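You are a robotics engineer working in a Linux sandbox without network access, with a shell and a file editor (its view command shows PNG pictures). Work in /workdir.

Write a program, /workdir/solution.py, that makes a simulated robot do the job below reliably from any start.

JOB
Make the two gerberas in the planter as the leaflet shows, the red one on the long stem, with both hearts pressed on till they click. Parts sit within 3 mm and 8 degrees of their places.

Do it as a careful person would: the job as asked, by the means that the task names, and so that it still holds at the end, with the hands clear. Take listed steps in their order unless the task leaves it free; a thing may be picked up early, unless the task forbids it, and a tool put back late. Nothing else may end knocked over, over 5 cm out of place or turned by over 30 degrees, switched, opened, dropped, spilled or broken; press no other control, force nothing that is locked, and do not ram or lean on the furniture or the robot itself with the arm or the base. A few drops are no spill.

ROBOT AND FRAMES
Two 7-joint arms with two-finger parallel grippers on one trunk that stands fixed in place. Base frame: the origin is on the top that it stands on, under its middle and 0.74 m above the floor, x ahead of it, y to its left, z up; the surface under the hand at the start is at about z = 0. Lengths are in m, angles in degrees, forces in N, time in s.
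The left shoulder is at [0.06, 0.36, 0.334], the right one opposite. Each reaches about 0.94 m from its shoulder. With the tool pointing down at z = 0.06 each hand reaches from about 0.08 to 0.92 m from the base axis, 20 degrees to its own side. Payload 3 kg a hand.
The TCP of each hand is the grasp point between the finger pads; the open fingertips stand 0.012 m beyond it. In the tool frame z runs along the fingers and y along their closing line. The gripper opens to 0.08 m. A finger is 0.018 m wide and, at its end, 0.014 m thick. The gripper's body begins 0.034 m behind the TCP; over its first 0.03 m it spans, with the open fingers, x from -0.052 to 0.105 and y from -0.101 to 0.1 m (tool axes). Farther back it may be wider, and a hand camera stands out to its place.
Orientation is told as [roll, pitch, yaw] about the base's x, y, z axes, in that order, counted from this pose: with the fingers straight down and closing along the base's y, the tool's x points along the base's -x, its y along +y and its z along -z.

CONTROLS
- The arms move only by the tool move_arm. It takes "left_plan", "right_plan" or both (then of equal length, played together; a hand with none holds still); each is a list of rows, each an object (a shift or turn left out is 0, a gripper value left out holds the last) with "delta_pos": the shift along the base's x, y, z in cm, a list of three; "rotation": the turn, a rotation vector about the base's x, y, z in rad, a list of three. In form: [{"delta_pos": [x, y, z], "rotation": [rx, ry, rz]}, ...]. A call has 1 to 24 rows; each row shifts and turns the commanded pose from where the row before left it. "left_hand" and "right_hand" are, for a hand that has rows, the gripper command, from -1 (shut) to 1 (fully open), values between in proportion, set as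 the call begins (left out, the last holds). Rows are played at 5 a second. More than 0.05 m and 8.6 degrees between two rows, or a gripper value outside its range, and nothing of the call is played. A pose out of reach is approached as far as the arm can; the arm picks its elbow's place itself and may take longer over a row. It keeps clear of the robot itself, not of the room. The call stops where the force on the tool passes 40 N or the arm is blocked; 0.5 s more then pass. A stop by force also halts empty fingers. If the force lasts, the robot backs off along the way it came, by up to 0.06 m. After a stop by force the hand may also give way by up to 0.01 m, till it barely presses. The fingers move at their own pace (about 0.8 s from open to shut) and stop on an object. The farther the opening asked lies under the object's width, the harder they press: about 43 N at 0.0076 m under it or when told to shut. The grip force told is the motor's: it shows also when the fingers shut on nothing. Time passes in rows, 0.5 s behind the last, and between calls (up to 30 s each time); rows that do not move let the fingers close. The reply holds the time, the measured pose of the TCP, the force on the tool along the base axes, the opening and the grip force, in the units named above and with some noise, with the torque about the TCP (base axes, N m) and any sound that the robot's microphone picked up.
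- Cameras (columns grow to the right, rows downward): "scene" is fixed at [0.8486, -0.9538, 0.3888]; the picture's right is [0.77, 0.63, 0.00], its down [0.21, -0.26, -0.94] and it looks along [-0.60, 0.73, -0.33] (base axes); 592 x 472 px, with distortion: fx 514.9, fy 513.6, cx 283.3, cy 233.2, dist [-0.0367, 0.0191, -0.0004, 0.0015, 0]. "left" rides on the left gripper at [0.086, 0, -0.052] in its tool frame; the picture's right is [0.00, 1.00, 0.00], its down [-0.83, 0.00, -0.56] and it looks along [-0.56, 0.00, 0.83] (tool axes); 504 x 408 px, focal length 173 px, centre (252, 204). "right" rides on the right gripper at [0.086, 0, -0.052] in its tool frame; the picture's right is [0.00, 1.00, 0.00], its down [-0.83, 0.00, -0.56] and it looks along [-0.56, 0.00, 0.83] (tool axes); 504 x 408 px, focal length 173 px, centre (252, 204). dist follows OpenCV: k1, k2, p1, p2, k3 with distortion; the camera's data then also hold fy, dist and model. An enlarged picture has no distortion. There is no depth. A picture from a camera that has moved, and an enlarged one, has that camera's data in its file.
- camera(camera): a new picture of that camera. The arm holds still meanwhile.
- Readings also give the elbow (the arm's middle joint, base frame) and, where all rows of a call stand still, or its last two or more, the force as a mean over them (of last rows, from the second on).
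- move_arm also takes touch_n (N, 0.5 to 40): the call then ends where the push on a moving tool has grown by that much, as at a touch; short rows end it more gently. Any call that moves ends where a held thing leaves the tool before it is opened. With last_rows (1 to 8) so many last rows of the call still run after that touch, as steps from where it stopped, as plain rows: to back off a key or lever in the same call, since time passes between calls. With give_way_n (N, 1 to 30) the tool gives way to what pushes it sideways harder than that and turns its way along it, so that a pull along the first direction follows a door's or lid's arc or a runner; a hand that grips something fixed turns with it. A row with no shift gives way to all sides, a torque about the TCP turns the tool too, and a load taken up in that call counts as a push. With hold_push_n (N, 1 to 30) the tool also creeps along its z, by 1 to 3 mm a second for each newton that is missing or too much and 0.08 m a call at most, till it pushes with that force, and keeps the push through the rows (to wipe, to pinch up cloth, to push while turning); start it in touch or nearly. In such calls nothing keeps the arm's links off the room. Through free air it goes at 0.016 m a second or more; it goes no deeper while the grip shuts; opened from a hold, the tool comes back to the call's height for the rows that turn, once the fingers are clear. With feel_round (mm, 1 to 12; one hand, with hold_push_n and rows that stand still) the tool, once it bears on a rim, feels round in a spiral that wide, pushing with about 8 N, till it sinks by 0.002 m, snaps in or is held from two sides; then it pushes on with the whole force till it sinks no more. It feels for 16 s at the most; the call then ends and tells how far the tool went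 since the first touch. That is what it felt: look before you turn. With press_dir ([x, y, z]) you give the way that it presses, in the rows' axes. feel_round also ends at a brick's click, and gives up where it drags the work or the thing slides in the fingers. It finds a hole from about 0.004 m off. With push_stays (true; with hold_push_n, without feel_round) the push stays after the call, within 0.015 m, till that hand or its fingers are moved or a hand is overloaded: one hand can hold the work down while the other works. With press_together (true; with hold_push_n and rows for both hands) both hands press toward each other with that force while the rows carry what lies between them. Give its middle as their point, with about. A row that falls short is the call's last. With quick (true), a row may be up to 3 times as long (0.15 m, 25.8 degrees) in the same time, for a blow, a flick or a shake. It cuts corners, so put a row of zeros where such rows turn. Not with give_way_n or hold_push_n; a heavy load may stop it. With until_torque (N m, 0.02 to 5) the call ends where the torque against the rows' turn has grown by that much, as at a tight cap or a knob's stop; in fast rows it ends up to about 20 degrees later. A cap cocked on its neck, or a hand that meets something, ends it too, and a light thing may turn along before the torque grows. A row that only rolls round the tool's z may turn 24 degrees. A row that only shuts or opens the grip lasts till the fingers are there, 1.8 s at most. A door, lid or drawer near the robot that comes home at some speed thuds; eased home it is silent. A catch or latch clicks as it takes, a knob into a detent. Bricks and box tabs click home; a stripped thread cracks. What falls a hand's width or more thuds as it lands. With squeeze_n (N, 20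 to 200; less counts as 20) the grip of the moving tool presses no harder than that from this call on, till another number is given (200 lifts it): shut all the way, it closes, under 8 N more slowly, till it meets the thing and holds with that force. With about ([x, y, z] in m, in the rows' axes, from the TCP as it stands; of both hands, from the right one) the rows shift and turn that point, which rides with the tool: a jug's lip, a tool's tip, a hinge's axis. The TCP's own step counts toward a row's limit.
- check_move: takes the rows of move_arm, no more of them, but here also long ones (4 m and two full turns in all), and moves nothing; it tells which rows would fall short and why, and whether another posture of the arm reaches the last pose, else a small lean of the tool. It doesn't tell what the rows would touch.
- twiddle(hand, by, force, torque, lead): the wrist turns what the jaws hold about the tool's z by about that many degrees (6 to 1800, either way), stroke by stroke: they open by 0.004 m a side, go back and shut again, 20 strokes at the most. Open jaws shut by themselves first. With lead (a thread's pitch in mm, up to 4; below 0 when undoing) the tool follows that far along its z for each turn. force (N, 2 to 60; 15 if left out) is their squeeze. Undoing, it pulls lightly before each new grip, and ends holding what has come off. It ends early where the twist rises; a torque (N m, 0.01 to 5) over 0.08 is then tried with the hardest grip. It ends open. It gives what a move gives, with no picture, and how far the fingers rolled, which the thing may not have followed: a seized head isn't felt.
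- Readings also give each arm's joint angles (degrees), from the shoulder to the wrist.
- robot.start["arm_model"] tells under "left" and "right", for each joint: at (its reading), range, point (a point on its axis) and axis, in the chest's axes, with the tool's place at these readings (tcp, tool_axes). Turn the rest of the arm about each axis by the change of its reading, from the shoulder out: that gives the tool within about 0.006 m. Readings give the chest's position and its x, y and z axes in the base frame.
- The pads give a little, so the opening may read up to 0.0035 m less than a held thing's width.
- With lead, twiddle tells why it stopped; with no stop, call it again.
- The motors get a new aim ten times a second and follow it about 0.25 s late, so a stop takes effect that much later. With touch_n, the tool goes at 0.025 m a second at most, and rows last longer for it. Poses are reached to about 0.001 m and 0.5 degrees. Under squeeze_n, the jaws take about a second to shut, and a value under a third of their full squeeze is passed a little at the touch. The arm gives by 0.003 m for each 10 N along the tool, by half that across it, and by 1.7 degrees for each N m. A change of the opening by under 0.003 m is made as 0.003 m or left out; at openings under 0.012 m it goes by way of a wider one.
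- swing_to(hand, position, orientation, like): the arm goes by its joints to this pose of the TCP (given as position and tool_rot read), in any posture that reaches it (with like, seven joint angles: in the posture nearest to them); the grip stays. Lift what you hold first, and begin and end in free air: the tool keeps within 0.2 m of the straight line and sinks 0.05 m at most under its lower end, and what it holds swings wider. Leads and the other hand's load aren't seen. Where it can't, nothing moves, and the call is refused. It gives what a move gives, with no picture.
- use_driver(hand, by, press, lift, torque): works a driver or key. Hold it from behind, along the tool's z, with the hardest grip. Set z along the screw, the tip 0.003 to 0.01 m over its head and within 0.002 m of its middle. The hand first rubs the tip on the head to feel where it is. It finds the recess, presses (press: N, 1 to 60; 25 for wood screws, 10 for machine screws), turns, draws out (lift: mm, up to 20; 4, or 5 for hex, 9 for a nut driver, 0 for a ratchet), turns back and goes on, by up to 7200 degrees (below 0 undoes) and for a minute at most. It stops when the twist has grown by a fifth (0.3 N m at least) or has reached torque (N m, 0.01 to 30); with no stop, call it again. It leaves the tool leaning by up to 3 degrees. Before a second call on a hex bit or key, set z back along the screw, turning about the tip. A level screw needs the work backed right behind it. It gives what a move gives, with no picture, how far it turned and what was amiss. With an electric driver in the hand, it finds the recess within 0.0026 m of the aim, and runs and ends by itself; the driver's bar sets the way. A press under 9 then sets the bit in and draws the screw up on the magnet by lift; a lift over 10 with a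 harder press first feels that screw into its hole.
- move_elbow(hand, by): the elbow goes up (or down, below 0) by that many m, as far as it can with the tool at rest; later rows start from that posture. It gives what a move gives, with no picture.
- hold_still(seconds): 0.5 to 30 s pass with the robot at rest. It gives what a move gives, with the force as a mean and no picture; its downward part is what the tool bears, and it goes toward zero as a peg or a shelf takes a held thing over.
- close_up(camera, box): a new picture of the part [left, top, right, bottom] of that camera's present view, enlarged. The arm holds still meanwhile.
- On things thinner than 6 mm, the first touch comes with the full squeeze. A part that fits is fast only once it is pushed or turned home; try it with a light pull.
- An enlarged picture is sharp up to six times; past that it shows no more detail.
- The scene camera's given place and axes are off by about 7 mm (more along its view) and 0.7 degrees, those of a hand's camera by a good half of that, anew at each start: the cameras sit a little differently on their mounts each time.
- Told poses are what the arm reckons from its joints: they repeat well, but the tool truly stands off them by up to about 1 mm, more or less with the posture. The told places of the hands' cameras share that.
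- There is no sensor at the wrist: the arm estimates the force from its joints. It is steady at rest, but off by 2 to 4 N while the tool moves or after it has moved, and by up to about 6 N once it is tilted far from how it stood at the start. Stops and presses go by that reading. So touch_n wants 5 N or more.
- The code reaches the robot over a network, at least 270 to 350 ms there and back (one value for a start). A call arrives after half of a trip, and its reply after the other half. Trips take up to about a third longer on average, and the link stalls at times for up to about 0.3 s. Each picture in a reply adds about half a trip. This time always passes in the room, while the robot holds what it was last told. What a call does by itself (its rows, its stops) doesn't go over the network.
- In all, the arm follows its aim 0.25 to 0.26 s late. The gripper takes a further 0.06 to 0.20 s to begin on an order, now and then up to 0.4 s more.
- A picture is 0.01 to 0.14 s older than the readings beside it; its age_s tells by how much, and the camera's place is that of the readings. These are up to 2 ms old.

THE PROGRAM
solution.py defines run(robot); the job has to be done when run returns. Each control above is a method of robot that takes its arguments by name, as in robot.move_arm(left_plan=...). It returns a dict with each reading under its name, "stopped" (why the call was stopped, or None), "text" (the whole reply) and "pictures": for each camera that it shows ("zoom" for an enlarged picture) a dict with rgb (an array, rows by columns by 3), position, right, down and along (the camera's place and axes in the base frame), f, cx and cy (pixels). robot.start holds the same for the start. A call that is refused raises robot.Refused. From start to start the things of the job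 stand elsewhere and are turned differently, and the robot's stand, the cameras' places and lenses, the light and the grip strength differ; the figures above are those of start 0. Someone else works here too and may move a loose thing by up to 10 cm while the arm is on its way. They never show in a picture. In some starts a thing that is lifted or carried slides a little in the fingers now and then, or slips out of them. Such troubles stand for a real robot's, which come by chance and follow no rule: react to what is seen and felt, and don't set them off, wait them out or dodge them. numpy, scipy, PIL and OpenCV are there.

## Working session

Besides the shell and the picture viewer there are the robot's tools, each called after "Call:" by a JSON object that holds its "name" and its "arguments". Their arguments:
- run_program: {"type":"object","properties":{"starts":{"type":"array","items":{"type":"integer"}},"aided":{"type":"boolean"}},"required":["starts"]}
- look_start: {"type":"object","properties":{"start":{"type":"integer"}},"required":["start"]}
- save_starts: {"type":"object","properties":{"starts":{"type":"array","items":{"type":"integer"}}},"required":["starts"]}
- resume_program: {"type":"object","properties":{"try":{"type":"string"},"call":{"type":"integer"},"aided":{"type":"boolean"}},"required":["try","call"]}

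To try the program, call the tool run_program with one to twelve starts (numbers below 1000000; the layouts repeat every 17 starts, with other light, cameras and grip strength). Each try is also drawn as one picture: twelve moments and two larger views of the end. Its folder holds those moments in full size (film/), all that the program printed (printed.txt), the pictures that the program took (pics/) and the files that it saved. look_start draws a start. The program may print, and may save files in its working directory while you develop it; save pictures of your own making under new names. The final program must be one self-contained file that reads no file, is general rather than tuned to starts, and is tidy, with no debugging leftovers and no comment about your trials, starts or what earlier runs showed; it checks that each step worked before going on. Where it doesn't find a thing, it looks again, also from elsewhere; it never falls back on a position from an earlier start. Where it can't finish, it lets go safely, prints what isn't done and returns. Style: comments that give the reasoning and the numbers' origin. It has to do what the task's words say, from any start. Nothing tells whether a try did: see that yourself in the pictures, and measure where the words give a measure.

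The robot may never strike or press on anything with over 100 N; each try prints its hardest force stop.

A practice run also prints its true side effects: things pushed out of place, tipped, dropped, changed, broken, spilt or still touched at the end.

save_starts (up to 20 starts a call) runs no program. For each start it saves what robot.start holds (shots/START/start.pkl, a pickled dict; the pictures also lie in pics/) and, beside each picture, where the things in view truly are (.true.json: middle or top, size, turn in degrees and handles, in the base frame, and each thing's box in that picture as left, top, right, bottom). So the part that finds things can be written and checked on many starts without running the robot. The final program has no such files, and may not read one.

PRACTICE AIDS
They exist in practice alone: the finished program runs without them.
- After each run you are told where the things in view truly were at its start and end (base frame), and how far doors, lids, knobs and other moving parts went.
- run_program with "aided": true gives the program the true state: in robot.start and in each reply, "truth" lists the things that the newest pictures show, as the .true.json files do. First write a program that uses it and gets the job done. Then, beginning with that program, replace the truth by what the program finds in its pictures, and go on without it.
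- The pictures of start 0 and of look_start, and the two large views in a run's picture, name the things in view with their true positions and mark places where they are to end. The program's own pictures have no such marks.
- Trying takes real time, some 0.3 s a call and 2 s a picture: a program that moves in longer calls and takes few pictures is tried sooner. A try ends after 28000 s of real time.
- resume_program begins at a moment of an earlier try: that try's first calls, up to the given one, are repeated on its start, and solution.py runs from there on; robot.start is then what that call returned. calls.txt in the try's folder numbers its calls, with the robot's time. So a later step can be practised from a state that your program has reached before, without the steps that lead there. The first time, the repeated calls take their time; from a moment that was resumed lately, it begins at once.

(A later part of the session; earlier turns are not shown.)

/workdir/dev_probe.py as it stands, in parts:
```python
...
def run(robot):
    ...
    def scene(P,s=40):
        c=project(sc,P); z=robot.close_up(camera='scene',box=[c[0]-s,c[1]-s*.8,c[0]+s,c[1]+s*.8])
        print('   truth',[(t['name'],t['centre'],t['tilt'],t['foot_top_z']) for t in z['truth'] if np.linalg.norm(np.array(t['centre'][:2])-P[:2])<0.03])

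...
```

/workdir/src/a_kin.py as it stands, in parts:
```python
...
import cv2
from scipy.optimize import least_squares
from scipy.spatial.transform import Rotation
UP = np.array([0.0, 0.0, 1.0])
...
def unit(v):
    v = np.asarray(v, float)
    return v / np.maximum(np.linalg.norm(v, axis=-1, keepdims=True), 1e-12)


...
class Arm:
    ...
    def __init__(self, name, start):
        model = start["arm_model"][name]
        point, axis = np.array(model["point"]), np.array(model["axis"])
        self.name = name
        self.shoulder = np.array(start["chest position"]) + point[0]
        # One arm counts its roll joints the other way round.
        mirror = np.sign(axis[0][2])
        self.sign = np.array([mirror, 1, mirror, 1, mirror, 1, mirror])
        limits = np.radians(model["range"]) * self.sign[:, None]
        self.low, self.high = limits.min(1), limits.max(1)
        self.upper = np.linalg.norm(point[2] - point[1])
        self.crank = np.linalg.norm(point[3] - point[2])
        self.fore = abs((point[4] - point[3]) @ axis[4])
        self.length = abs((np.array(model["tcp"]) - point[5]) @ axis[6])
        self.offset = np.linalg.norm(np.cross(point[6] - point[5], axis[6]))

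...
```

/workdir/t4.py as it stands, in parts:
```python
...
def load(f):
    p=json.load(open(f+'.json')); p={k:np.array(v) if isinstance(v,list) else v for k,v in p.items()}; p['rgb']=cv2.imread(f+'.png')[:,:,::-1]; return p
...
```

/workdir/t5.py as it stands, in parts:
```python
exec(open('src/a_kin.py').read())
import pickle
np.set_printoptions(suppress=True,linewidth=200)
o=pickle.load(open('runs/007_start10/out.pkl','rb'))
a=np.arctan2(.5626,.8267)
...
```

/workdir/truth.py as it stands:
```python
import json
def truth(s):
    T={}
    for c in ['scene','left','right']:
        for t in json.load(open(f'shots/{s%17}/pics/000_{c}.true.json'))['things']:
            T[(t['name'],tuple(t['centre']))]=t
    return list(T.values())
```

```bash
cd /workdir; cat > src/c_fit.py <<'E'


# ---------------------------------------------------------------- measuring by outlines

class View:
    """A picture with its camera: the eye's place, and right, down and along as columns."""

    def __init__(self, picture, eye, axes):
        self.rgb = np.asarray(picture["rgb"])
        self.eye, self.axes = eye, axes
        self.f, self.middle = picture["f"], np.array([picture["cx"], picture["cy"]], float)
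        self.size = np.array(self.rgb.shape[1::-1])
        self.edge_maps = {}

    def pixels(self, points):
        local = (points - self.eye) @ self.axes
        return local[..., :2] / np.maximum(local[..., 2:], 1e-3) * self.f + self.middle

    def rays(self, pixels):
        flat = (np.asarray(pixels, float) - self.middle) / self.f
        return unit(np.concatenate([flat, np.ones_like(flat[..., :1])], -1) @ self.axes.T)

    def at_height(self, pixels, z):
        rays = self.rays(pixels)
        return self.eye + rays * ((z - self.eye[2]) / np.minimum(rays[..., 2:], -1e-3))

    def scale(self, point):
        """Pixels to the metre at a point."""
        return self.f / max((point - self.eye) @ self.axes[:, 2], 0.02)

    def edges(self, blur):
        """Edge direction as cosine and sine of twice its angle, weighted by how the edge stands out
        from its surroundings. Light, shade and which side is the brighter then don't matter."""
        blur = round(max(blur, 1.0) * 2) / 2
        if blur not in self.edge_maps:
            image = cv2.GaussianBlur(np.log(self.rgb.astype(np.float32) + 20), (0, 0), blur)
            dx, dy = (cv2.Sobel(image, cv2.CV_32F, i, 1 - i) * (blur / 8) for i in (1, 0))
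            xx, yy, xy = (dx * dx).sum(2), (dy * dy).sum(2), (dx * dy).sum(2)
            # Steps of under about 3 % are grain.
            level = 0.5 * (xx + yy) + cv2.GaussianBlur(xx + yy, (0, 0), 2.5 * blur) + 0.012 ** 2
            self.edge_maps[blur] = np.dstack([xx - yy, 2 * xy]) / level[..., None]
        return self.edge_maps[blur]


class Outline:
    """Edges of a round thing, with heights counted from a point on its axis.

    arcs: (radius, height, from, to, weight), in degrees from the side that faces the camera;
    sides: (radius, height, radius, height, weight), the two flanks between two circles."""

    def __init__(self, arcs, sides=()):
        self.arcs, self.sides = arcs, sides

    def drawn(self, view, point, axis):
        """Pixels along the edges, and their weighted normals in the form that View.edges has."""
        toward = view.eye - point
        toward = toward - axis * (toward @ axis)
        frame = np.array([unit(toward), np.cross(axis, unit(toward)), axis])
        points, tangents, weights = [], [], []
        for radius, height, first, last, weight in self.arcs:
            a = np.radians(np.arange(first + 5, last, 10))
            points.append(np.c_[radius * np.cos(a), radius * np.sin(a), height + 0 * a])
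            tangents.append(np.c_[-np.sin(a), np.cos(a), 0 * a])
            weights.append(np.full(len(a), weight / len(a)))
        for r0, h0, r1, h1, weight in self.sides:
            # Flanks show only where the camera stands to the side of the thing.
            cos = min(max(r0, r1) / max(np.linalg.norm(toward), 1e-6), 1.0)
            for sin in (-np.sqrt(1 - cos * cos), np.sqrt(1 - cos * cos)):
                a, b = np.array([r0 * cos, r0 * sin, h0]), np.array([r1 * cos, r1 * sin, h1])
                points.append(np.linspace(a, b, 10))
                tangents.append(np.tile(unit(b - a), (10, 1)))
                weights.append(np.full(10, weight / 20 * (cos < 0.7)))
        points, weights = point + np.concatenate(points) @ frame, np.concatenate(weights)
        pixels = view.pixels(points)
        tx, ty = unit(view.pixels(points + 1e-4 * np.concatenate(tangents) @ frame) - pixels).T
        return pixels, np.c_[ty * ty - tx * tx, -2 * tx * ty] * (weights / weights.sum())[:, None]

    def match(self, view, point, axis, blur):
        """How well the picture bears the outline out there: about 0 for not at all, 1 for wholly."""
        pixels, normals = self.drawn(view, point, axis)
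        edges = view.edges(blur * view.scale(point))
        return sum(map_coordinates(edges[..., k], pixels.T[::-1], order=1) @ normals[:, k] for k in (0, 1))

    def search(self, view, point, axis, reach, blur=0.0003):
        """The best match within reach across the line of sight: the ray to it, and how good it is."""
        pixels, normals = self.drawn(view, point, axis)
        scale = view.scale(point)
        n = int(min(reach * scale, 200)) + 2
        edges = np.pad(view.edges(blur * scale), ((n, n), (n, n), (0, 0)))
        score = np.zeros((2 * n + 1, 2 * n + 1), np.float32)
        for (u, v), normal in zip(np.round(pixels).astype(int), normals.astype(np.float32)):
            if 0 <= u < view.size[0] and 0 <= v < view.size[1]:
                score += edges[v:v + 2 * n + 1, u:u + 2 * n + 1] @ normal
        v, u = np.unravel_index(np.argmax(score), score.shape)
        return view.rays(view.pixels(point) + [u - n, v - n]), float(score[v, u])

    def polish(self, views, point, axis, shifts, leans=(), blur=0.00015):
        """The best match in all views near a pose, free along the given shifts and about the given
        axes of lean. Their lengths are the first steps, in m and rad."""
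        shifts, leans = np.reshape(shifts, (-1, 3)), np.reshape(leans, (-1, 3))

        def pose(x):
            return point + x[:len(shifts)] @ shifts, unit(axis + np.cross(x[len(shifts):] @ leans, axis))

        def misfit(x):
            return -np.mean([self.match(view, *pose(x), blur) for view in views])

        n = len(shifts) + len(leans)
        best = minimize(misfit, np.zeros(n), method="Nelder-Mead",
                        options=dict(initial_simplex=np.vstack([np.zeros(n), np.eye(n)]), xatol=0.03, fatol=1e-3))
        return (*pose(best.x), -best.fun)

    def sight(self, view, point, axis, reach):
        """The ray to the thing's reference point, to a fraction of a pixel, and the match."""
        ray, _ = self.search(view, point, axis, reach)
        point = view.eye + ray * ((point - view.eye) @ axis / (ray @ axis))
        point, _, match = self.polish([view], point, axis, 0.0002 * across(axis))
        return unit(point - view.eye), match


def across(axis):
    """Two unit vectors square to an axis."""
    first = unit(np.cross(axis, np.eye(3)[np.argmin(abs(axis))]))
    return np.array([first, np.cross(axis, first)])


def meeting_point(eyes, rays, height, doubt):
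    """The point nearest to some rays (each good to 0.2 mm), at a height known within the doubt."""
    rows = [np.eye(3) - np.outer(ray, ray) for ray in rays]
    a = np.vstack(rows + [UP * 0.0002 / doubt])
    b = np.concatenate([row @ eye for row, eye in zip(rows, eyes)] + [[height * 0.0002 / doubt]])
    point = np.linalg.lstsq(a, b, rcond=None)[0]
    return point, max(np.linalg.norm(row @ (point - eye)) for row, eye in zip(rows, eyes))
E
sed -i 's/from scipy.optimize import least_squares/from scipy.ndimage import map_coordinates\nfrom scipy.optimize import least_squares, minimize/' src/a_kin.py
cat > f1.py <<'E'
exec(open('src/a_kin.py').read()); exec(open('src/c_fit.py').read())
import pickle,time
o=pickle.load(open('runs/007_start10/out.pkl','rb'))
HUB=Outline([(0.0097,0,0,360,1),(0.0036,0,0,360,1),(0.010,-0.008,-70,70,0.2)],[(0.01,-0.007,0.01,-0.001,0.2)])
HEART=Outline([(0.0138,-0.014,-90,90,1),(0.012,-0.002,100,260,0.4)],[(0.0138,-0.013,0.0138,-0.006,0.4)])
def PIN(n): return Outline([(0.0018,0,0,360,.5),(0.003,-0.0028,110,250,0.2)],[(0.003,-n,0.003,-0.003,1),(0.003,-0.0028,0.0018,0,.3)])
STEM=Outline([(0.0018,0,0,360,.5),(0.0085,-0.041,-150,150,1)],[(0.003,-0.039,0.003,-0.003,1),(0.003,-0.0028,0.0018,0,.3),(0.004,-0.08,0.004,-0.06,.5)])
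SOCKET=Outline([(0.008,0,0,360,1),(0.006,0,0,360,.4),(0.0044,-0.0016,0,360,1)])
def mk(e): 
    p=e[3]; return View(p,p['position'],np.c_[p['right'],p['down'],p['along']])
def show(v,M,pt,ax,tag):
    im=v.rgb[:,:,::-1].copy(); px,_=M.drawn(v,pt,ax)
    im=cv2.resize(im,None,fx=2,fy=2,interpolation=cv2.INTER_CUBIC)
    for u in px: cv2.circle(im,tuple(np.round((u*2+.5)*8).astype(int)),10,(255,0,255),-1,cv2.LINE_AA,3)
    c=np.clip(np.round(px.mean(0)*2).astype(int),200,[1008-200,816-200]); im=im[c[1]-200:c[1]+200,c[0]-200:c[0]+200].copy()
    cv2.putText(im,tag,(3,14),0,.5,(255,255,0),1); return im
def near(e,name):
    c=[t for t in e[4] if name in t['name']]; return min(c,key=lambda t:np.linalg.norm(np.array(t['centre'])-e[1]))
jobs=[(k,HUB,'ring') for k in (18,19,20,21,22,26,27,28,29,30)]+[(k,HEART,'heart') for k in (34,35,36,37,38)]+[(k,STEM,'short') for k in (0,8,23,24)]+[(k,PIN(0.022),'short') for k in (25,31,32)]+[(k,PIN(0.014),'short') for k in (33,39,40)]
ims=[]
for k,M,name in jobs:
    e=o[k]; v=mk(e); t=near(e,name); pt=np.array(t['centre']); pt[2]=t['foot_top_z'][1]
    t0=time.time(); ray,m=M.sight(v,pt,UP,0.012); p=v.eye+ray*((pt[2]-v.eye[2])/ray[2])
    print(k,e[0],'match %.2f'%m,((p-pt)*1000).round(1),'%.2fs'%(time.time()-t0))
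    ims.append(show(v,M,p,UP,f'{k} {m:.2f}'))
while len(ims)%5: ims.append(ims[0]*0)
cv2.imwrite('m1.png',np.vstack([np.hstack(ims[i:i+5]) for i in range(0,len(ims),5)]))
E
python3 f1.py
```

```text
18 ring_far match 0.57 [5.5 2.2 0. ] 0.04s
19 hub_far match 0.47 [5.3 2.9 0. ] 0.05s
20 hub_near match 0.48 [ 4.7  2.  -0. ] 0.05s
21 hub_gripped match 0.45 [ 4.7  1.7 -0. ] 0.05s
22 hub_held match 0.43 [4.3 2.2 0. ] 0.05s
26 ring_far match 0.55 [2.9 5.3 0. ] 0.03s
27 hub_far match 0.49 [3.  5.5 0. ] 0.04s
28 hub_near match 0.51 [ 2.2  4.6 -0. ] 0.05s
29 hub_gripped match 0.46 [ 2.1  5.  -0. ] 0.05s
30 hub_held match 0.45 [2.4 4.3 0. ] 0.05s
34 ring_far match 0.57 [4.8 1.8 0. ] 0.03s
35 hub_far match 0.41 [4.6 2.6 0. ] 0.04s
36 hub_near match 0.49 [3.8 1.4 0. ] 0.04s
37 hub_gripped match 0.52 [3.8 2.  0. ] 0.05s
38 hub_held match 0.48 [5.5 1.3 0. ] 0.05s
0 stem_far match 0.81 [2.5 6.5 0. ] 0.04s
8 planted_far match 0.42 [3.1 5.7 0. ] 0.04s
23 pin_far match 0.66 [ 1.2 -6.6  0. ] 0.05s
24 pin_near match 0.22 [ 0.6 -4.3  0. ] 0.05s
25 after match 0.60 [ 0.7 -6.   0. ] 0.04s
31 pin_far match 0.49 [ 0.7 -6.9  0. ] 0.05s
32 pin_near match 0.69 [ 0.6 -5.9  0. ] 0.05s
33 after match 0.78 [ 0.7 -6.9  0. ] 0.05s
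39 pin_far match 0.80 [ 1.  -7.2  0. ] 0.04s
40 pin_near match 0.67 [ 0.7 -6.8  0. ] 0.05s
```

View /workdir/m1.png

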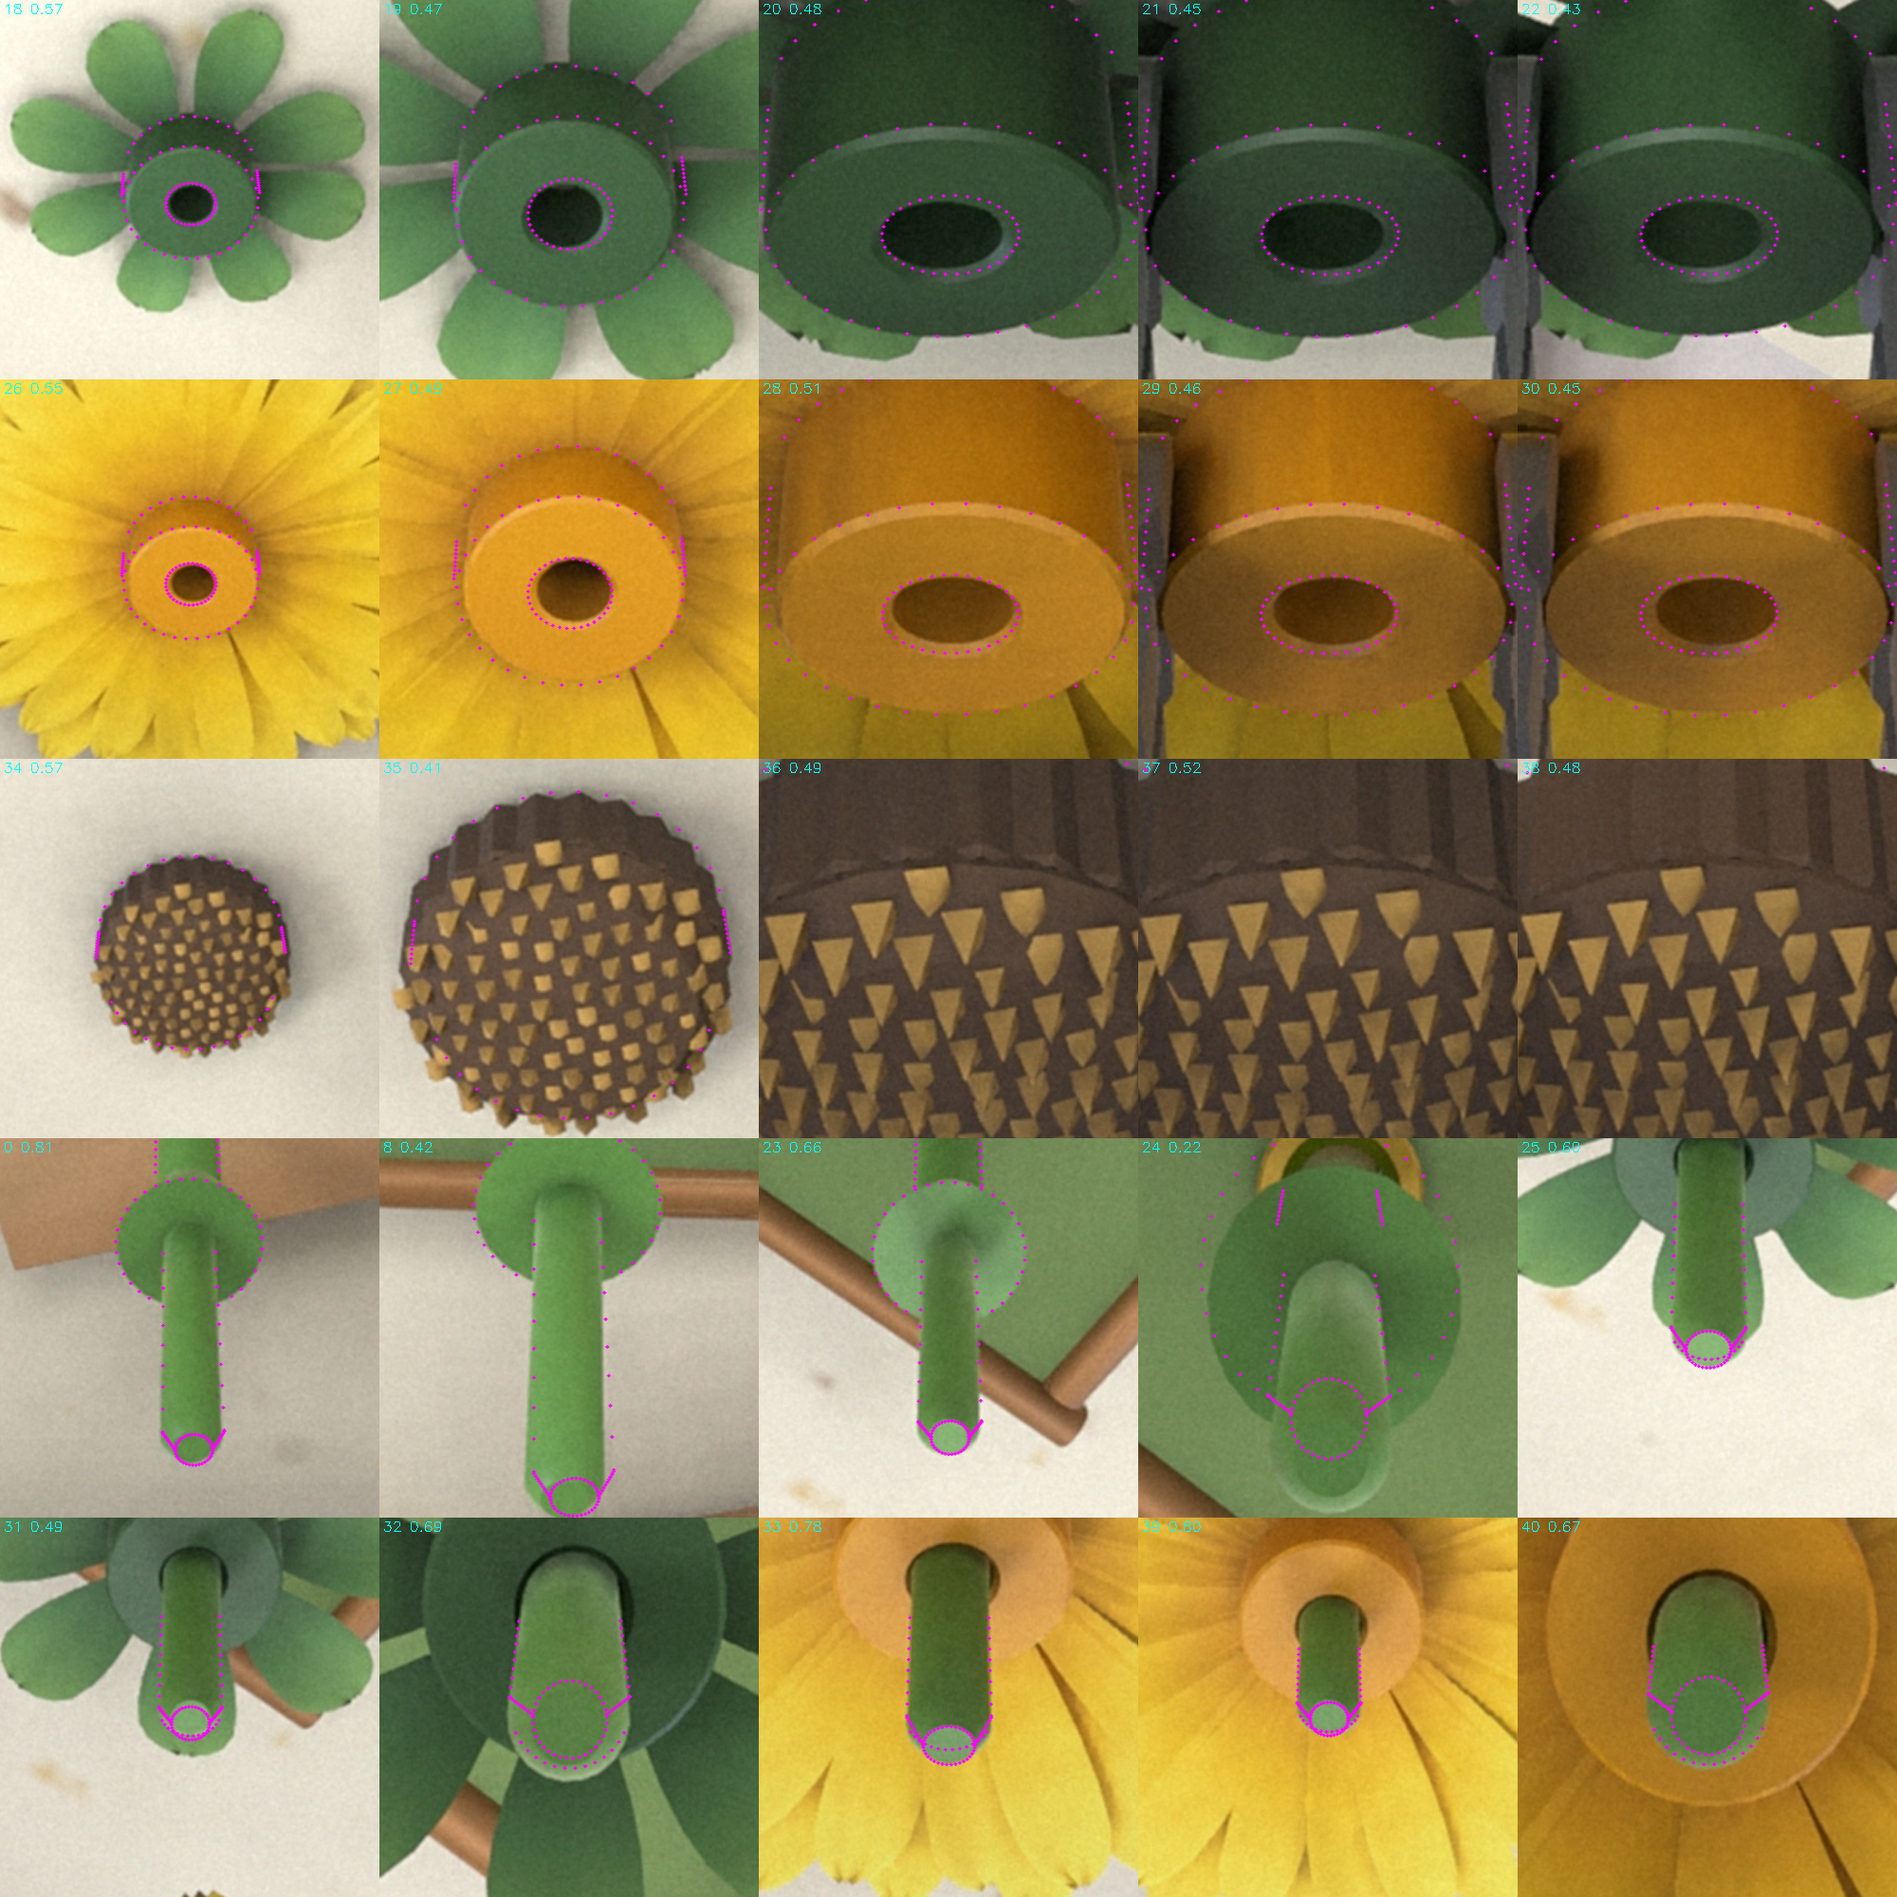

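```bash
cd /workdir; cat > f2.py <<'E'
exec(open('f1.py').read().split('jobs=')[0])
HUB=Outline([(0.0089,0,0,360,1),(0.0033,0,0,360,1)])
def T(k,name):
    t=near(o[k],name); pt=np.array(t['centre']); pt[2]=t['foot_top_z'][1]; return pt
tracks=[((18,19,20),HUB,'ring'),((26,27,28),HUB,'ring'),((0,),STEM,'short'),((1,),STEM,'short'),((9,),STEM,'long'),((10,),STEM,'long'),((31,32),PIN(.022),'short'),((39,40),PIN(.014),'short')]
def mk2(k,m):
    v=mk(o[k]); v.eye=v.eye+v.axes@m[:3]; v.axes=v.axes@Rotation.from_rotvec(m[3:]).as_matrix(); return v
m=np.zeros(6)
for it in range(2):
    obs=[]
    for i,(ks,M,name) in enumerate(tracks):
        for k in ks:
            v=mk2(k,m); ray,mt=M.sight(v,T(k,name),UP,0.01 if it==0 else 0.002); obs.append((i,k,ray@v.axes))
    P0=np.array([T(ks[0],name) for ks,M,name in tracks])
    def res(x):
        P=P0+x[6:].reshape(-1,3); r=[]
        for i,k,ray in obs:
            v=mk2(k,x[:6]); r.append(np.cross(v.axes@ray,P[i]-v.eye)/0.0002)
        return np.r_[np.ravel(r),x[6:]/0.0007,x[:3]/0.003,x[3:6]/0.006]
    s=least_squares(res,np.zeros(6+P0.size),x_scale=1e-3); m=s.x[:6]; P=P0+s.x[6:].reshape(-1,3)
    print((m[:3]*1000).round(2),np.degrees(m[3:]).round(2),(s.x[6:].reshape(-1,3)*1000).round(1).tolist(), (np.linalg.norm(s.fun[:len(obs)*3].reshape(-1,3),axis=1)*.2).round(2))
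pickle.dump((m,P),open('m10.pkl','wb'))
# scans
def scan(k,pt,rs,hs,a0,a1,tag):
    v=mk2(k,m); S=np.array([[Outline([(r,h,a0,a1,1)]).match(v,pt,UP,0.0001) for r in rs] for h in hs])
    return S
for ks,i in(((19,20),0),((27,28),1)):
  for k in ks:
    v=mk2(k,m); rs=np.arange(0.0025,0.0105,0.0001)
    for a in((-40,40),(140,220),(60,120),(240,300)):
        s=scan(k,P[i],rs,[0],*a,'')[0]; pk=[(round(rs[j]*1000,1),round(s[j],2)) for j in range(1,len(s)-1) if s[j]>s[j-1] and s[j]>s[j+1] and s[j]>.2]
        print(k,a,[(float(a),float(b)) for a,b in pk])
E
python3 f2.py
```

```text
[-1.38 -4.07 -3.27] [ 0.34 -0.32 -0.38] [[-0.5, -0.1, -0.2], [0.1, -0.2, -0.4], [-0.3, 0.5, 0.1], [-0.3, 0.3, 0.0], [-0.0, -0.0, -0.0], [-0.2, 0.2, 0.0], [-0.5, 0.1, 0.5], [-0.4, -0.7, 0.0]] [0.1  0.12 0.15 0.08 0.09 0.1  0.05 0.03 0.   0.02 0.15 0.12 0.06 0.1 ]
[-1.2  -4.2  -3.61] [ 0.29 -0.35 -0.4 ] [[-0.4, 0.1, -0.5], [-0.1, -0.3, -0.3], [-0.2, 0.3, 0.1], [-0.2, 0.3, 0.2], [0.0, -0.2, -0.1], [-0.1, 0.2, 0.2], [-0.5, -0.1, 0.3], [-0.4, -0.6, 0.2]] [0.1  0.14 0.12 0.15 0.12 0.12 0.03 0.03 0.01 0.03 0.08 0.04 0.06 0.06]
19 (-40, 40) [(3.1, 0.93), (8.7, 0.23), (9.4, 1.06)]
19 (140, 220) [(3.2, 1.1), (4.2, 0.2), (9.5, 0.87)]
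19 (60, 120) [(3.1, 0.94), (8.9, 0.69), (9.4, 0.69)]
19 (240, 300) [(3.3, 1.11), (4.1, 0.26), (9.2, 0.8), (9.8, 0.52)]
20 (-40, 40) [(2.8, 1.09), (8.2, 0.8), (9.3, 1.08)]
20 (140, 220) [(3.3, 1.1), (4.7, 0.7), (10.0, 1.07)]
20 (60, 120) [(3.2, 0.98), (5.0, 0.21), (7.0, 0.36), (7.5, 0.21), (8.5, 0.22), (9.5, 0.77)]
20 (240, 300) [(3.2, 1.0), (4.0, 0.23), (8.2, 0.2), (8.8, 0.23), (9.4, 0.77)]
27 (-40, 40) [(3.1, 1.12), (8.6, 0.64), (9.4, 1.07)]
27 (140, 220) [(3.2, 1.13), (4.3, 0.59), (6.9, 0.23), (7.4, 0.34), (8.2, 0.24), (9.3, 0.44)]
27 (60, 120) [(3.2, 1.02), (6.4, 0.21), (9.0, 0.38), (9.5, 0.86)]
27 (240, 300) [(3.2, 1.08), (9.3, 0.86)]
28 (-40, 40) [(2.7, 1.05), (8.1, 0.92), (9.1, 0.98)]
28 (140, 220) [(3.4, 1.05), (4.8, 0.71), (6.3, 0.31), (10.1, 0.87)]
28 (60, 120) [(3.4, 0.95), (4.3, 0.28), (9.0, 0.27), (9.4, 0.5), (9.9, 0.56)]
28 (240, 300) [(3.0, 0.85), (3.8, 0.21), (6.1, 0.22), (7.7, 0.23), (8.6, 0.4), (9.1, 0.63), (9.4, 0.4), (9.8, 0.3)]
```

```bash
cd /workdir; cat > f3.py <<'E'
exec(open('f2.py').read().split('m=np.zeros')[0])
m,P=pickle.load(open('m10.pkl','rb'))
def fitdims(make,d0,groups,tag,lean=False):
    V=[[mk2(k,m) for k in ks] for ks,_ in groups]; pts=[p.copy() for _,p in groups]; axs=[UP]*len(groups); d=np.array(d0,float)
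    for it in range(4):
        M=make(*(d/1000))
        for j in range(len(V)):
            if it==0 and len(V[j])>1:
                rs=[M.sight(v,pts[j],UP,0.003)[0] for v in V[j]]; pts[j]=meeting_point([v.eye for v in V[j]],rs,pts[j][2],0.0007)[0]
            elif it==0:
                r=M.sight(V[j][0],pts[j],UP,0.003)[0]; pts[j]=meeting_point([V[j][0].eye],[r],pts[j][2],0.0007)[0]
            pts[j],axs[j],mt=M.polish(V[j],pts[j],axs[j],np.eye(3)[:2 if len(V[j])==1 else 3]*0.0002,np.eye(3)[:2]*0.005 if lean else ())
        f=lambda d:-np.mean([make(*(d/1000)).match(v,p,a,0.00012) for vs,p,a in zip(V,pts,axs) for v in vs])
        r=minimize(f,d,method='Nelder-Mead',options=dict(initial_simplex=np.vstack([d,d+np.eye(len(d))*.2]),xatol=.02,fatol=1e-4)); d=r.x
        print(tag,d.round(2),round(r.fun,3))
    print([((p-g[1])*1000).round(2).tolist() for p,g in zip(pts,groups)],[np.degrees(a[:2]).round(1).tolist() for a in axs])
    M=make(*(d/1000))
    return [show(v,M,p,a,'%s %.2f'%(tag,M.match(v,p,a,0.00015))) for vs,p,a in zip(V,pts,axs) for v in vs]
ims=[]
ims+=fitdims(lambda R,r,c,h:Outline([(R,-c,-110,110,.7),(r,-c,0,360,1),(R-c,0,0,360,.7),(r+c,0,110,250,.2),(R,-h,-70,70,.2)]),[9.4,3.2,.5,8],[((18,19,20),P[0]),((26,27,28),P[1])],'hub')
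ims+=fitdims(lambda t,r,c,R,h,s:Outline([(t,0,0,360,.5),(r,-c,110,250,.3),(R,-h,-150,150,1)],[(r,-.039,r,-c,1),(r,-c,t,0,.2),(s,-.08,s,-.06,.5)]),[1.8,3,2,8.5,41,4],[((0,),P[2]),((1,),P[3]),((9,),P[4]),((10,),P[5]),((23,24),T(23,'short')),((8,),T(8,'short')),((17,),T(17,'long'))],'stem',True)
ims+=fitdims(lambda t,r,c:Outline([(t,0,0,360,.5),(r,-c,100,260,.4)],[(r,-.012,r,-c,1),(r,-c,t,0,.2)]),[1.8,3,2],[((31,32),P[6]),((39,40),P[7])],'pin')
while len(ims)%5: ims.append(ims[0]*0)
cv2.imwrite('m1.png',np.vstack([np.hstack(ims[i:i+5]) for i in range(0,len(ims),5)]))
E
python3 f3.py
```

```text
hub [9.44 3.15 0.48 8.8 ] -0.774
hub [9.45 3.15 0.48 8.87] -0.778
hub [9.45 3.15 0.48 8.87] -0.777
hub [9.45 3.15 0.49 8.88] -0.778
[[-0.13, -0.0, 0.72], [-0.04, -0.19, 0.79]] [[0.0, 0.0], [0.0, 0.0]]
stem [ 1.79  2.98  1.8   8.44 41.05  3.96] -0.795
stem [ 1.79  2.98  1.78  8.43 41.06  3.95] -0.796
stem [ 1.79  2.98  1.78  8.43 41.06  3.95] -0.796
stem [ 1.79  2.98  1.78  8.43 41.06  3.95] -0.796
[[-0.09, -0.0, 0.0], [-0.29, -0.2, 0.0], [-0.09, -0.04, -0.0], [-0.0, 0.07, 0.0], [-0.46, 0.01, -0.03], [1.09, -0.22, -0.0], [0.08, 0.29, -0.0]] [[-0.0, 0.1], [-0.4, -0.2], [-0.1, 0.1], [0.1, 0.3], [0.1, -0.3], [1.0, 0.0], [0.0, 0.2]]
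pin [1.83 3.04 2.06] -0.754
pin [1.84 3.04 1.99] -0.756
pin [1.84 3.04 1.97] -0.757
pin [1.84 3.04 1.97] -0.757
[[-0.02, -0.12, -0.74], [-0.02, -0.18, -0.51]] [[0.0, 0.0], [0.0, 0.0]]
```

View /workdir/m1.png

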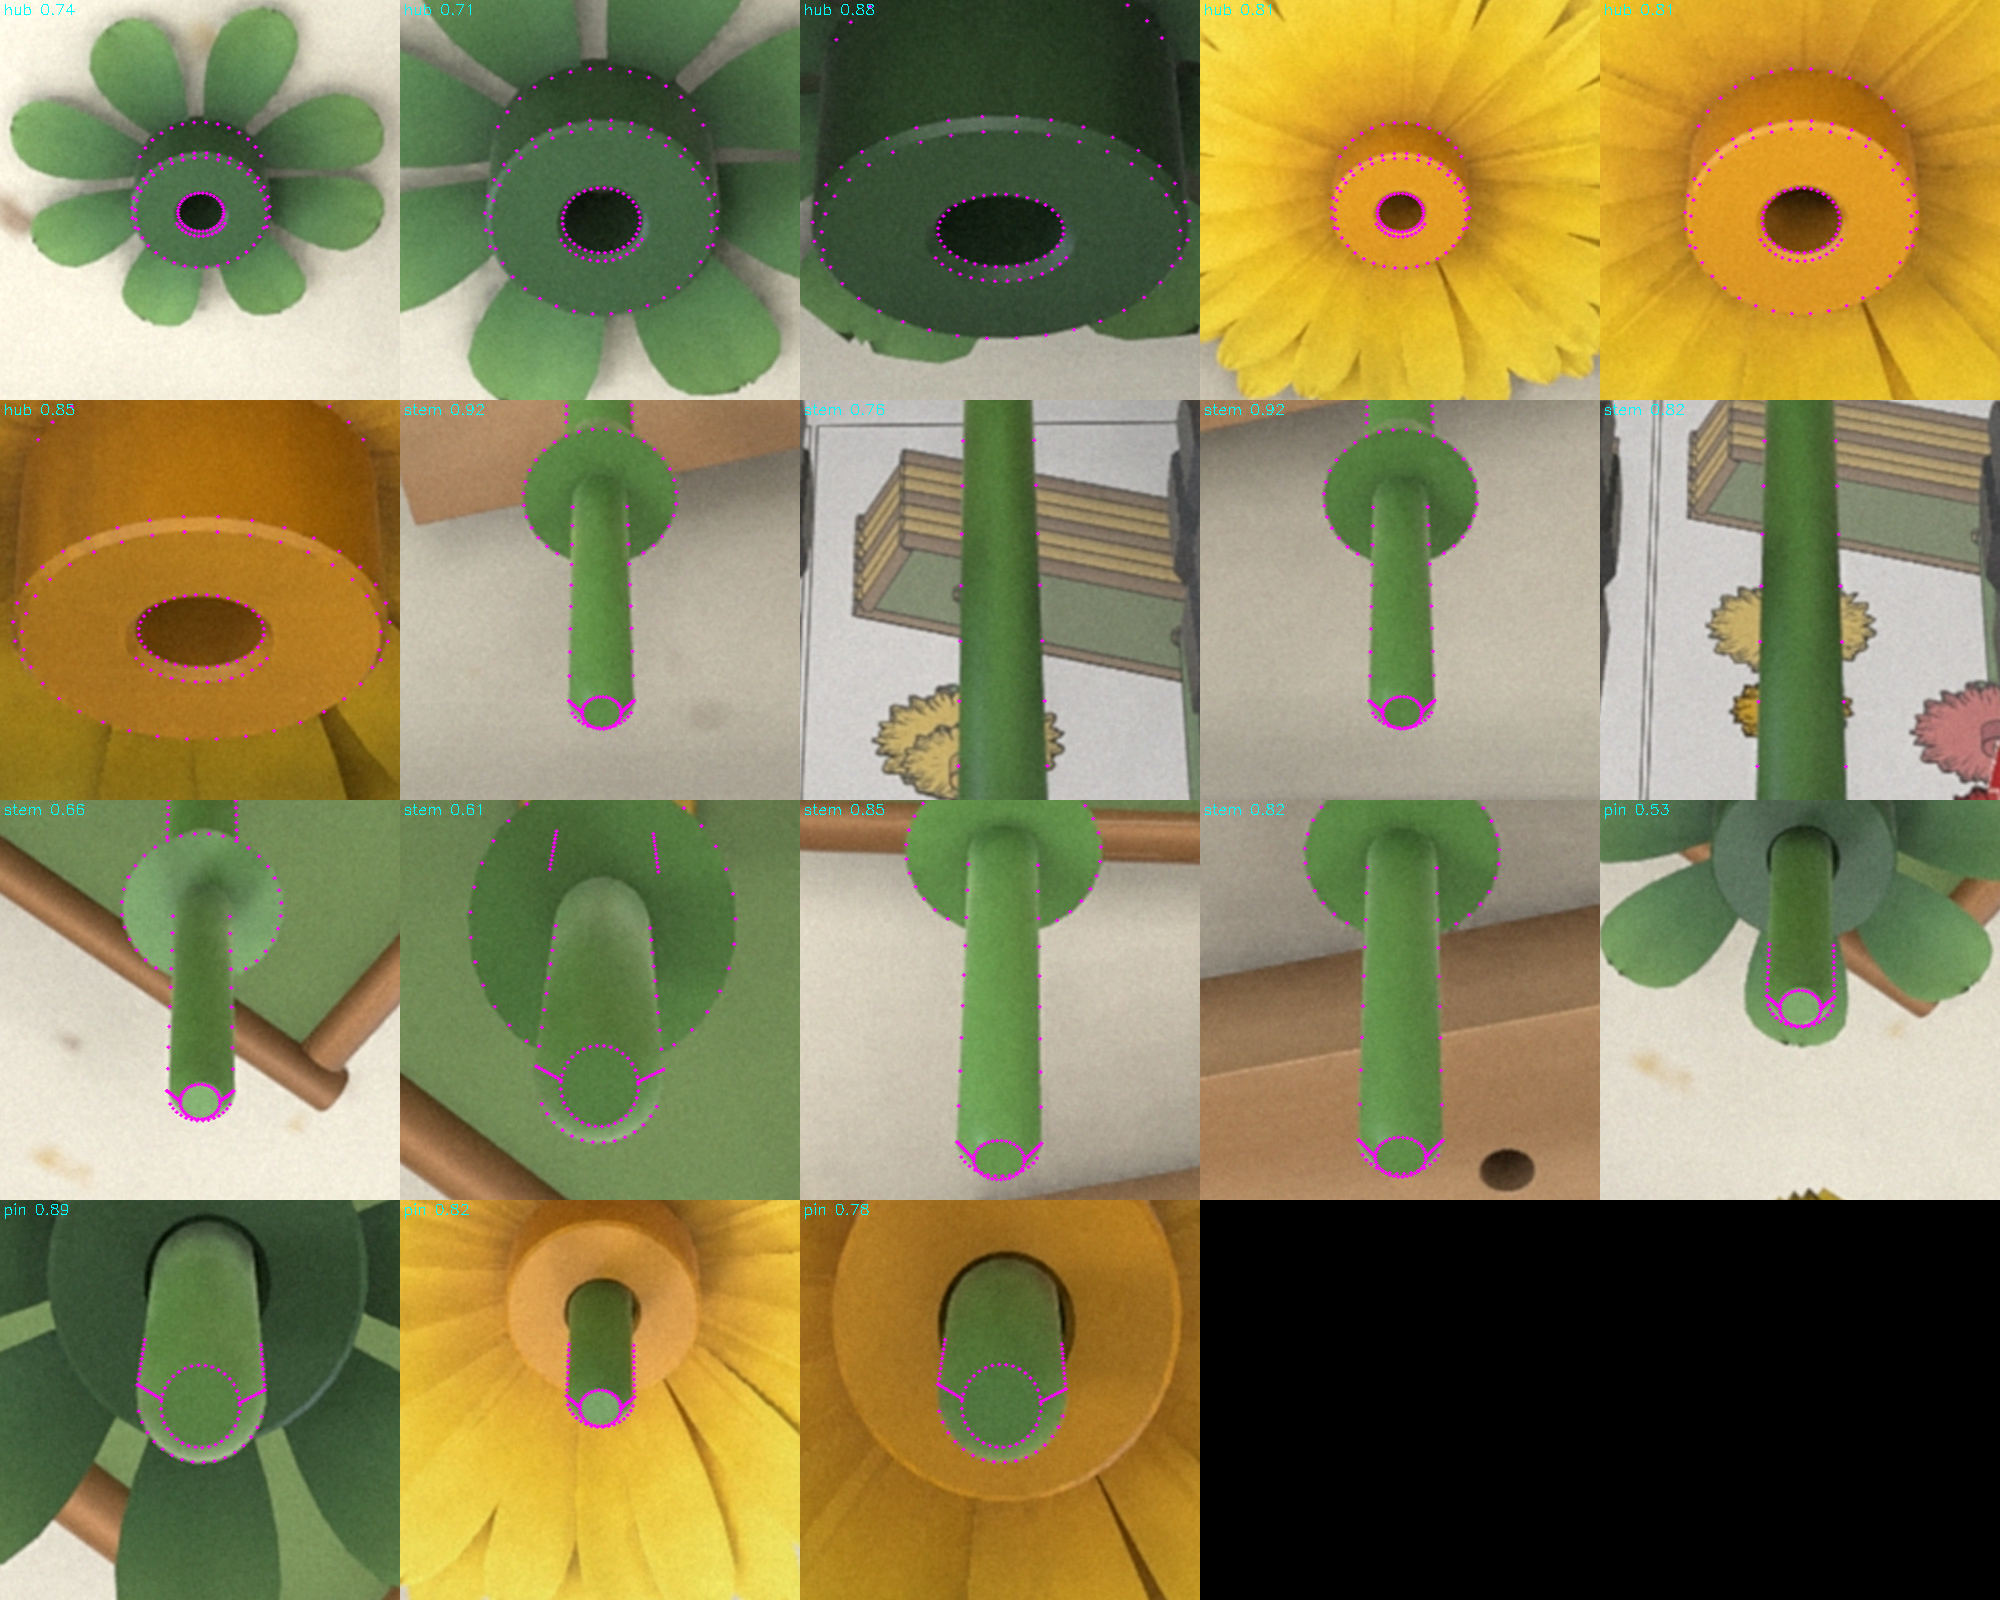

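```bash
cd /workdir; cat > f4.py <<'E'
exec(open('f3.py').read().split('ims=[]')[0])
from truth import truth
print({(t['name'],tuple(t['size'])) for s in range(17) for t in truth(s)})
ims=[]
ims+=fitdims(lambda R,r,h:Outline([(R,-.014,-90,90,1),(r,-h,100,260,.4)],[(R,-.013,R,-.007,.4)]),[13.8,13,3],[((34,35,36),T(34,'heart')*[1,1,0]+[0,0,.014])],'heart')
for k in (5,14):
    v=mk2(k,m); g=np.array(o[k][1])*[1,1,0]+[0,0,.052]
    ims+=fitdims(lambda R,r,c,h:Outline([(R,0,0,360,1),(r,0,0,360,.5),(c,-h,0,360,1)]),[8,6,4.4,1.6],[((k,),g)],'socket')
for k in (4,13):
    g=np.array(o[k][1])+[0,0,0.018-(.131 if k==4 else .166)]
    ims+=fitdims(lambda R,h,r:Outline([(R,h,-90,90,1),(r,0,-60,60,.5)],[(.004,.002,.004,.03,1)]),[4,1.5,3],[((k,),g)],'foot')
while len(ims)%4: ims.append(ims[0]*0)
cv2.imwrite('m1.png',np.vstack([np.hstack(ims[i:i+4]) for i in range(0,len(ims),4)]))
E
sed -i 's/c-200:c/c-200:c/' f1.py; python3 f4.py
```

```text
{('leaflet', (0.42, 0.193, 0.265)), ('long green stem', (0.017, 0.017, 0.166)), ('small yellow petal ring', (0.065, 0.061, 0.011)), ('large yellow petal ring', (0.091, 0.087, 0.011)), ('large red petal ring', (0.091, 0.087, 0.011)), ('pen pot', (0.08, 0.08, 0.098)), ('brown flower heart', (0.028, 0.028, 0.014)), ('green sepal ring', (0.053, 0.051, 0.011)), ('stem block', (0.17, 0.06, 0.03)), ('short green stem', (0.017, 0.017, 0.131)), ('stick planter', (0.214, 0.074, 0.052)), ('small red petal ring', (0.065, 0.061, 0.011))}
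heart [13.81 13.21  2.95] -0.418
heart [13.82 13.21  2.92] -0.419
heart [13.82 13.21  2.92] -0.419
heart [13.82 13.21  2.92] -0.419
[[-0.89, 0.3, 0.08]] [[0.0, 0.0]]
socket [7.79 5.73 4.49 2.14] -0.809
socket [7.82 5.75 4.5  2.24] -0.818
socket [7.84 5.75 4.51 2.27] -0.82
socket [7.85 5.75 4.5  2.35] -0.823
[[-1.55, 1.12, -0.0]] [[0.0, 0.0]]
socket [7.92 5.76 4.19 1.66] -0.825
socket [7.91 5.77 4.2  1.62] -0.827
socket [7.9  5.76 4.19 1.6 ] -0.827
socket [7.9  5.77 4.19 1.59] -0.828
[[0.62, -2.56, -0.0]] [[0.0, 0.0]]
foot [3.98 1.63 3.16] -0.901
foot [3.98 1.64 3.15] -0.901
foot [3.98 1.66 3.16] -0.901
foot [3.98 1.65 3.15] -0.901
[[0.24, 0.5, -0.0]] [[0.0, 0.0]]
foot [3.93 1.63 3.28] -0.898
foot [3.99 1.76 3.29] -0.899
foot [3.99 1.78 3.29] -0.899
foot [3.99 1.78 3.29] -0.899
[[0.79, -0.11, 0.0]] [[0.0, 0.0]]
```

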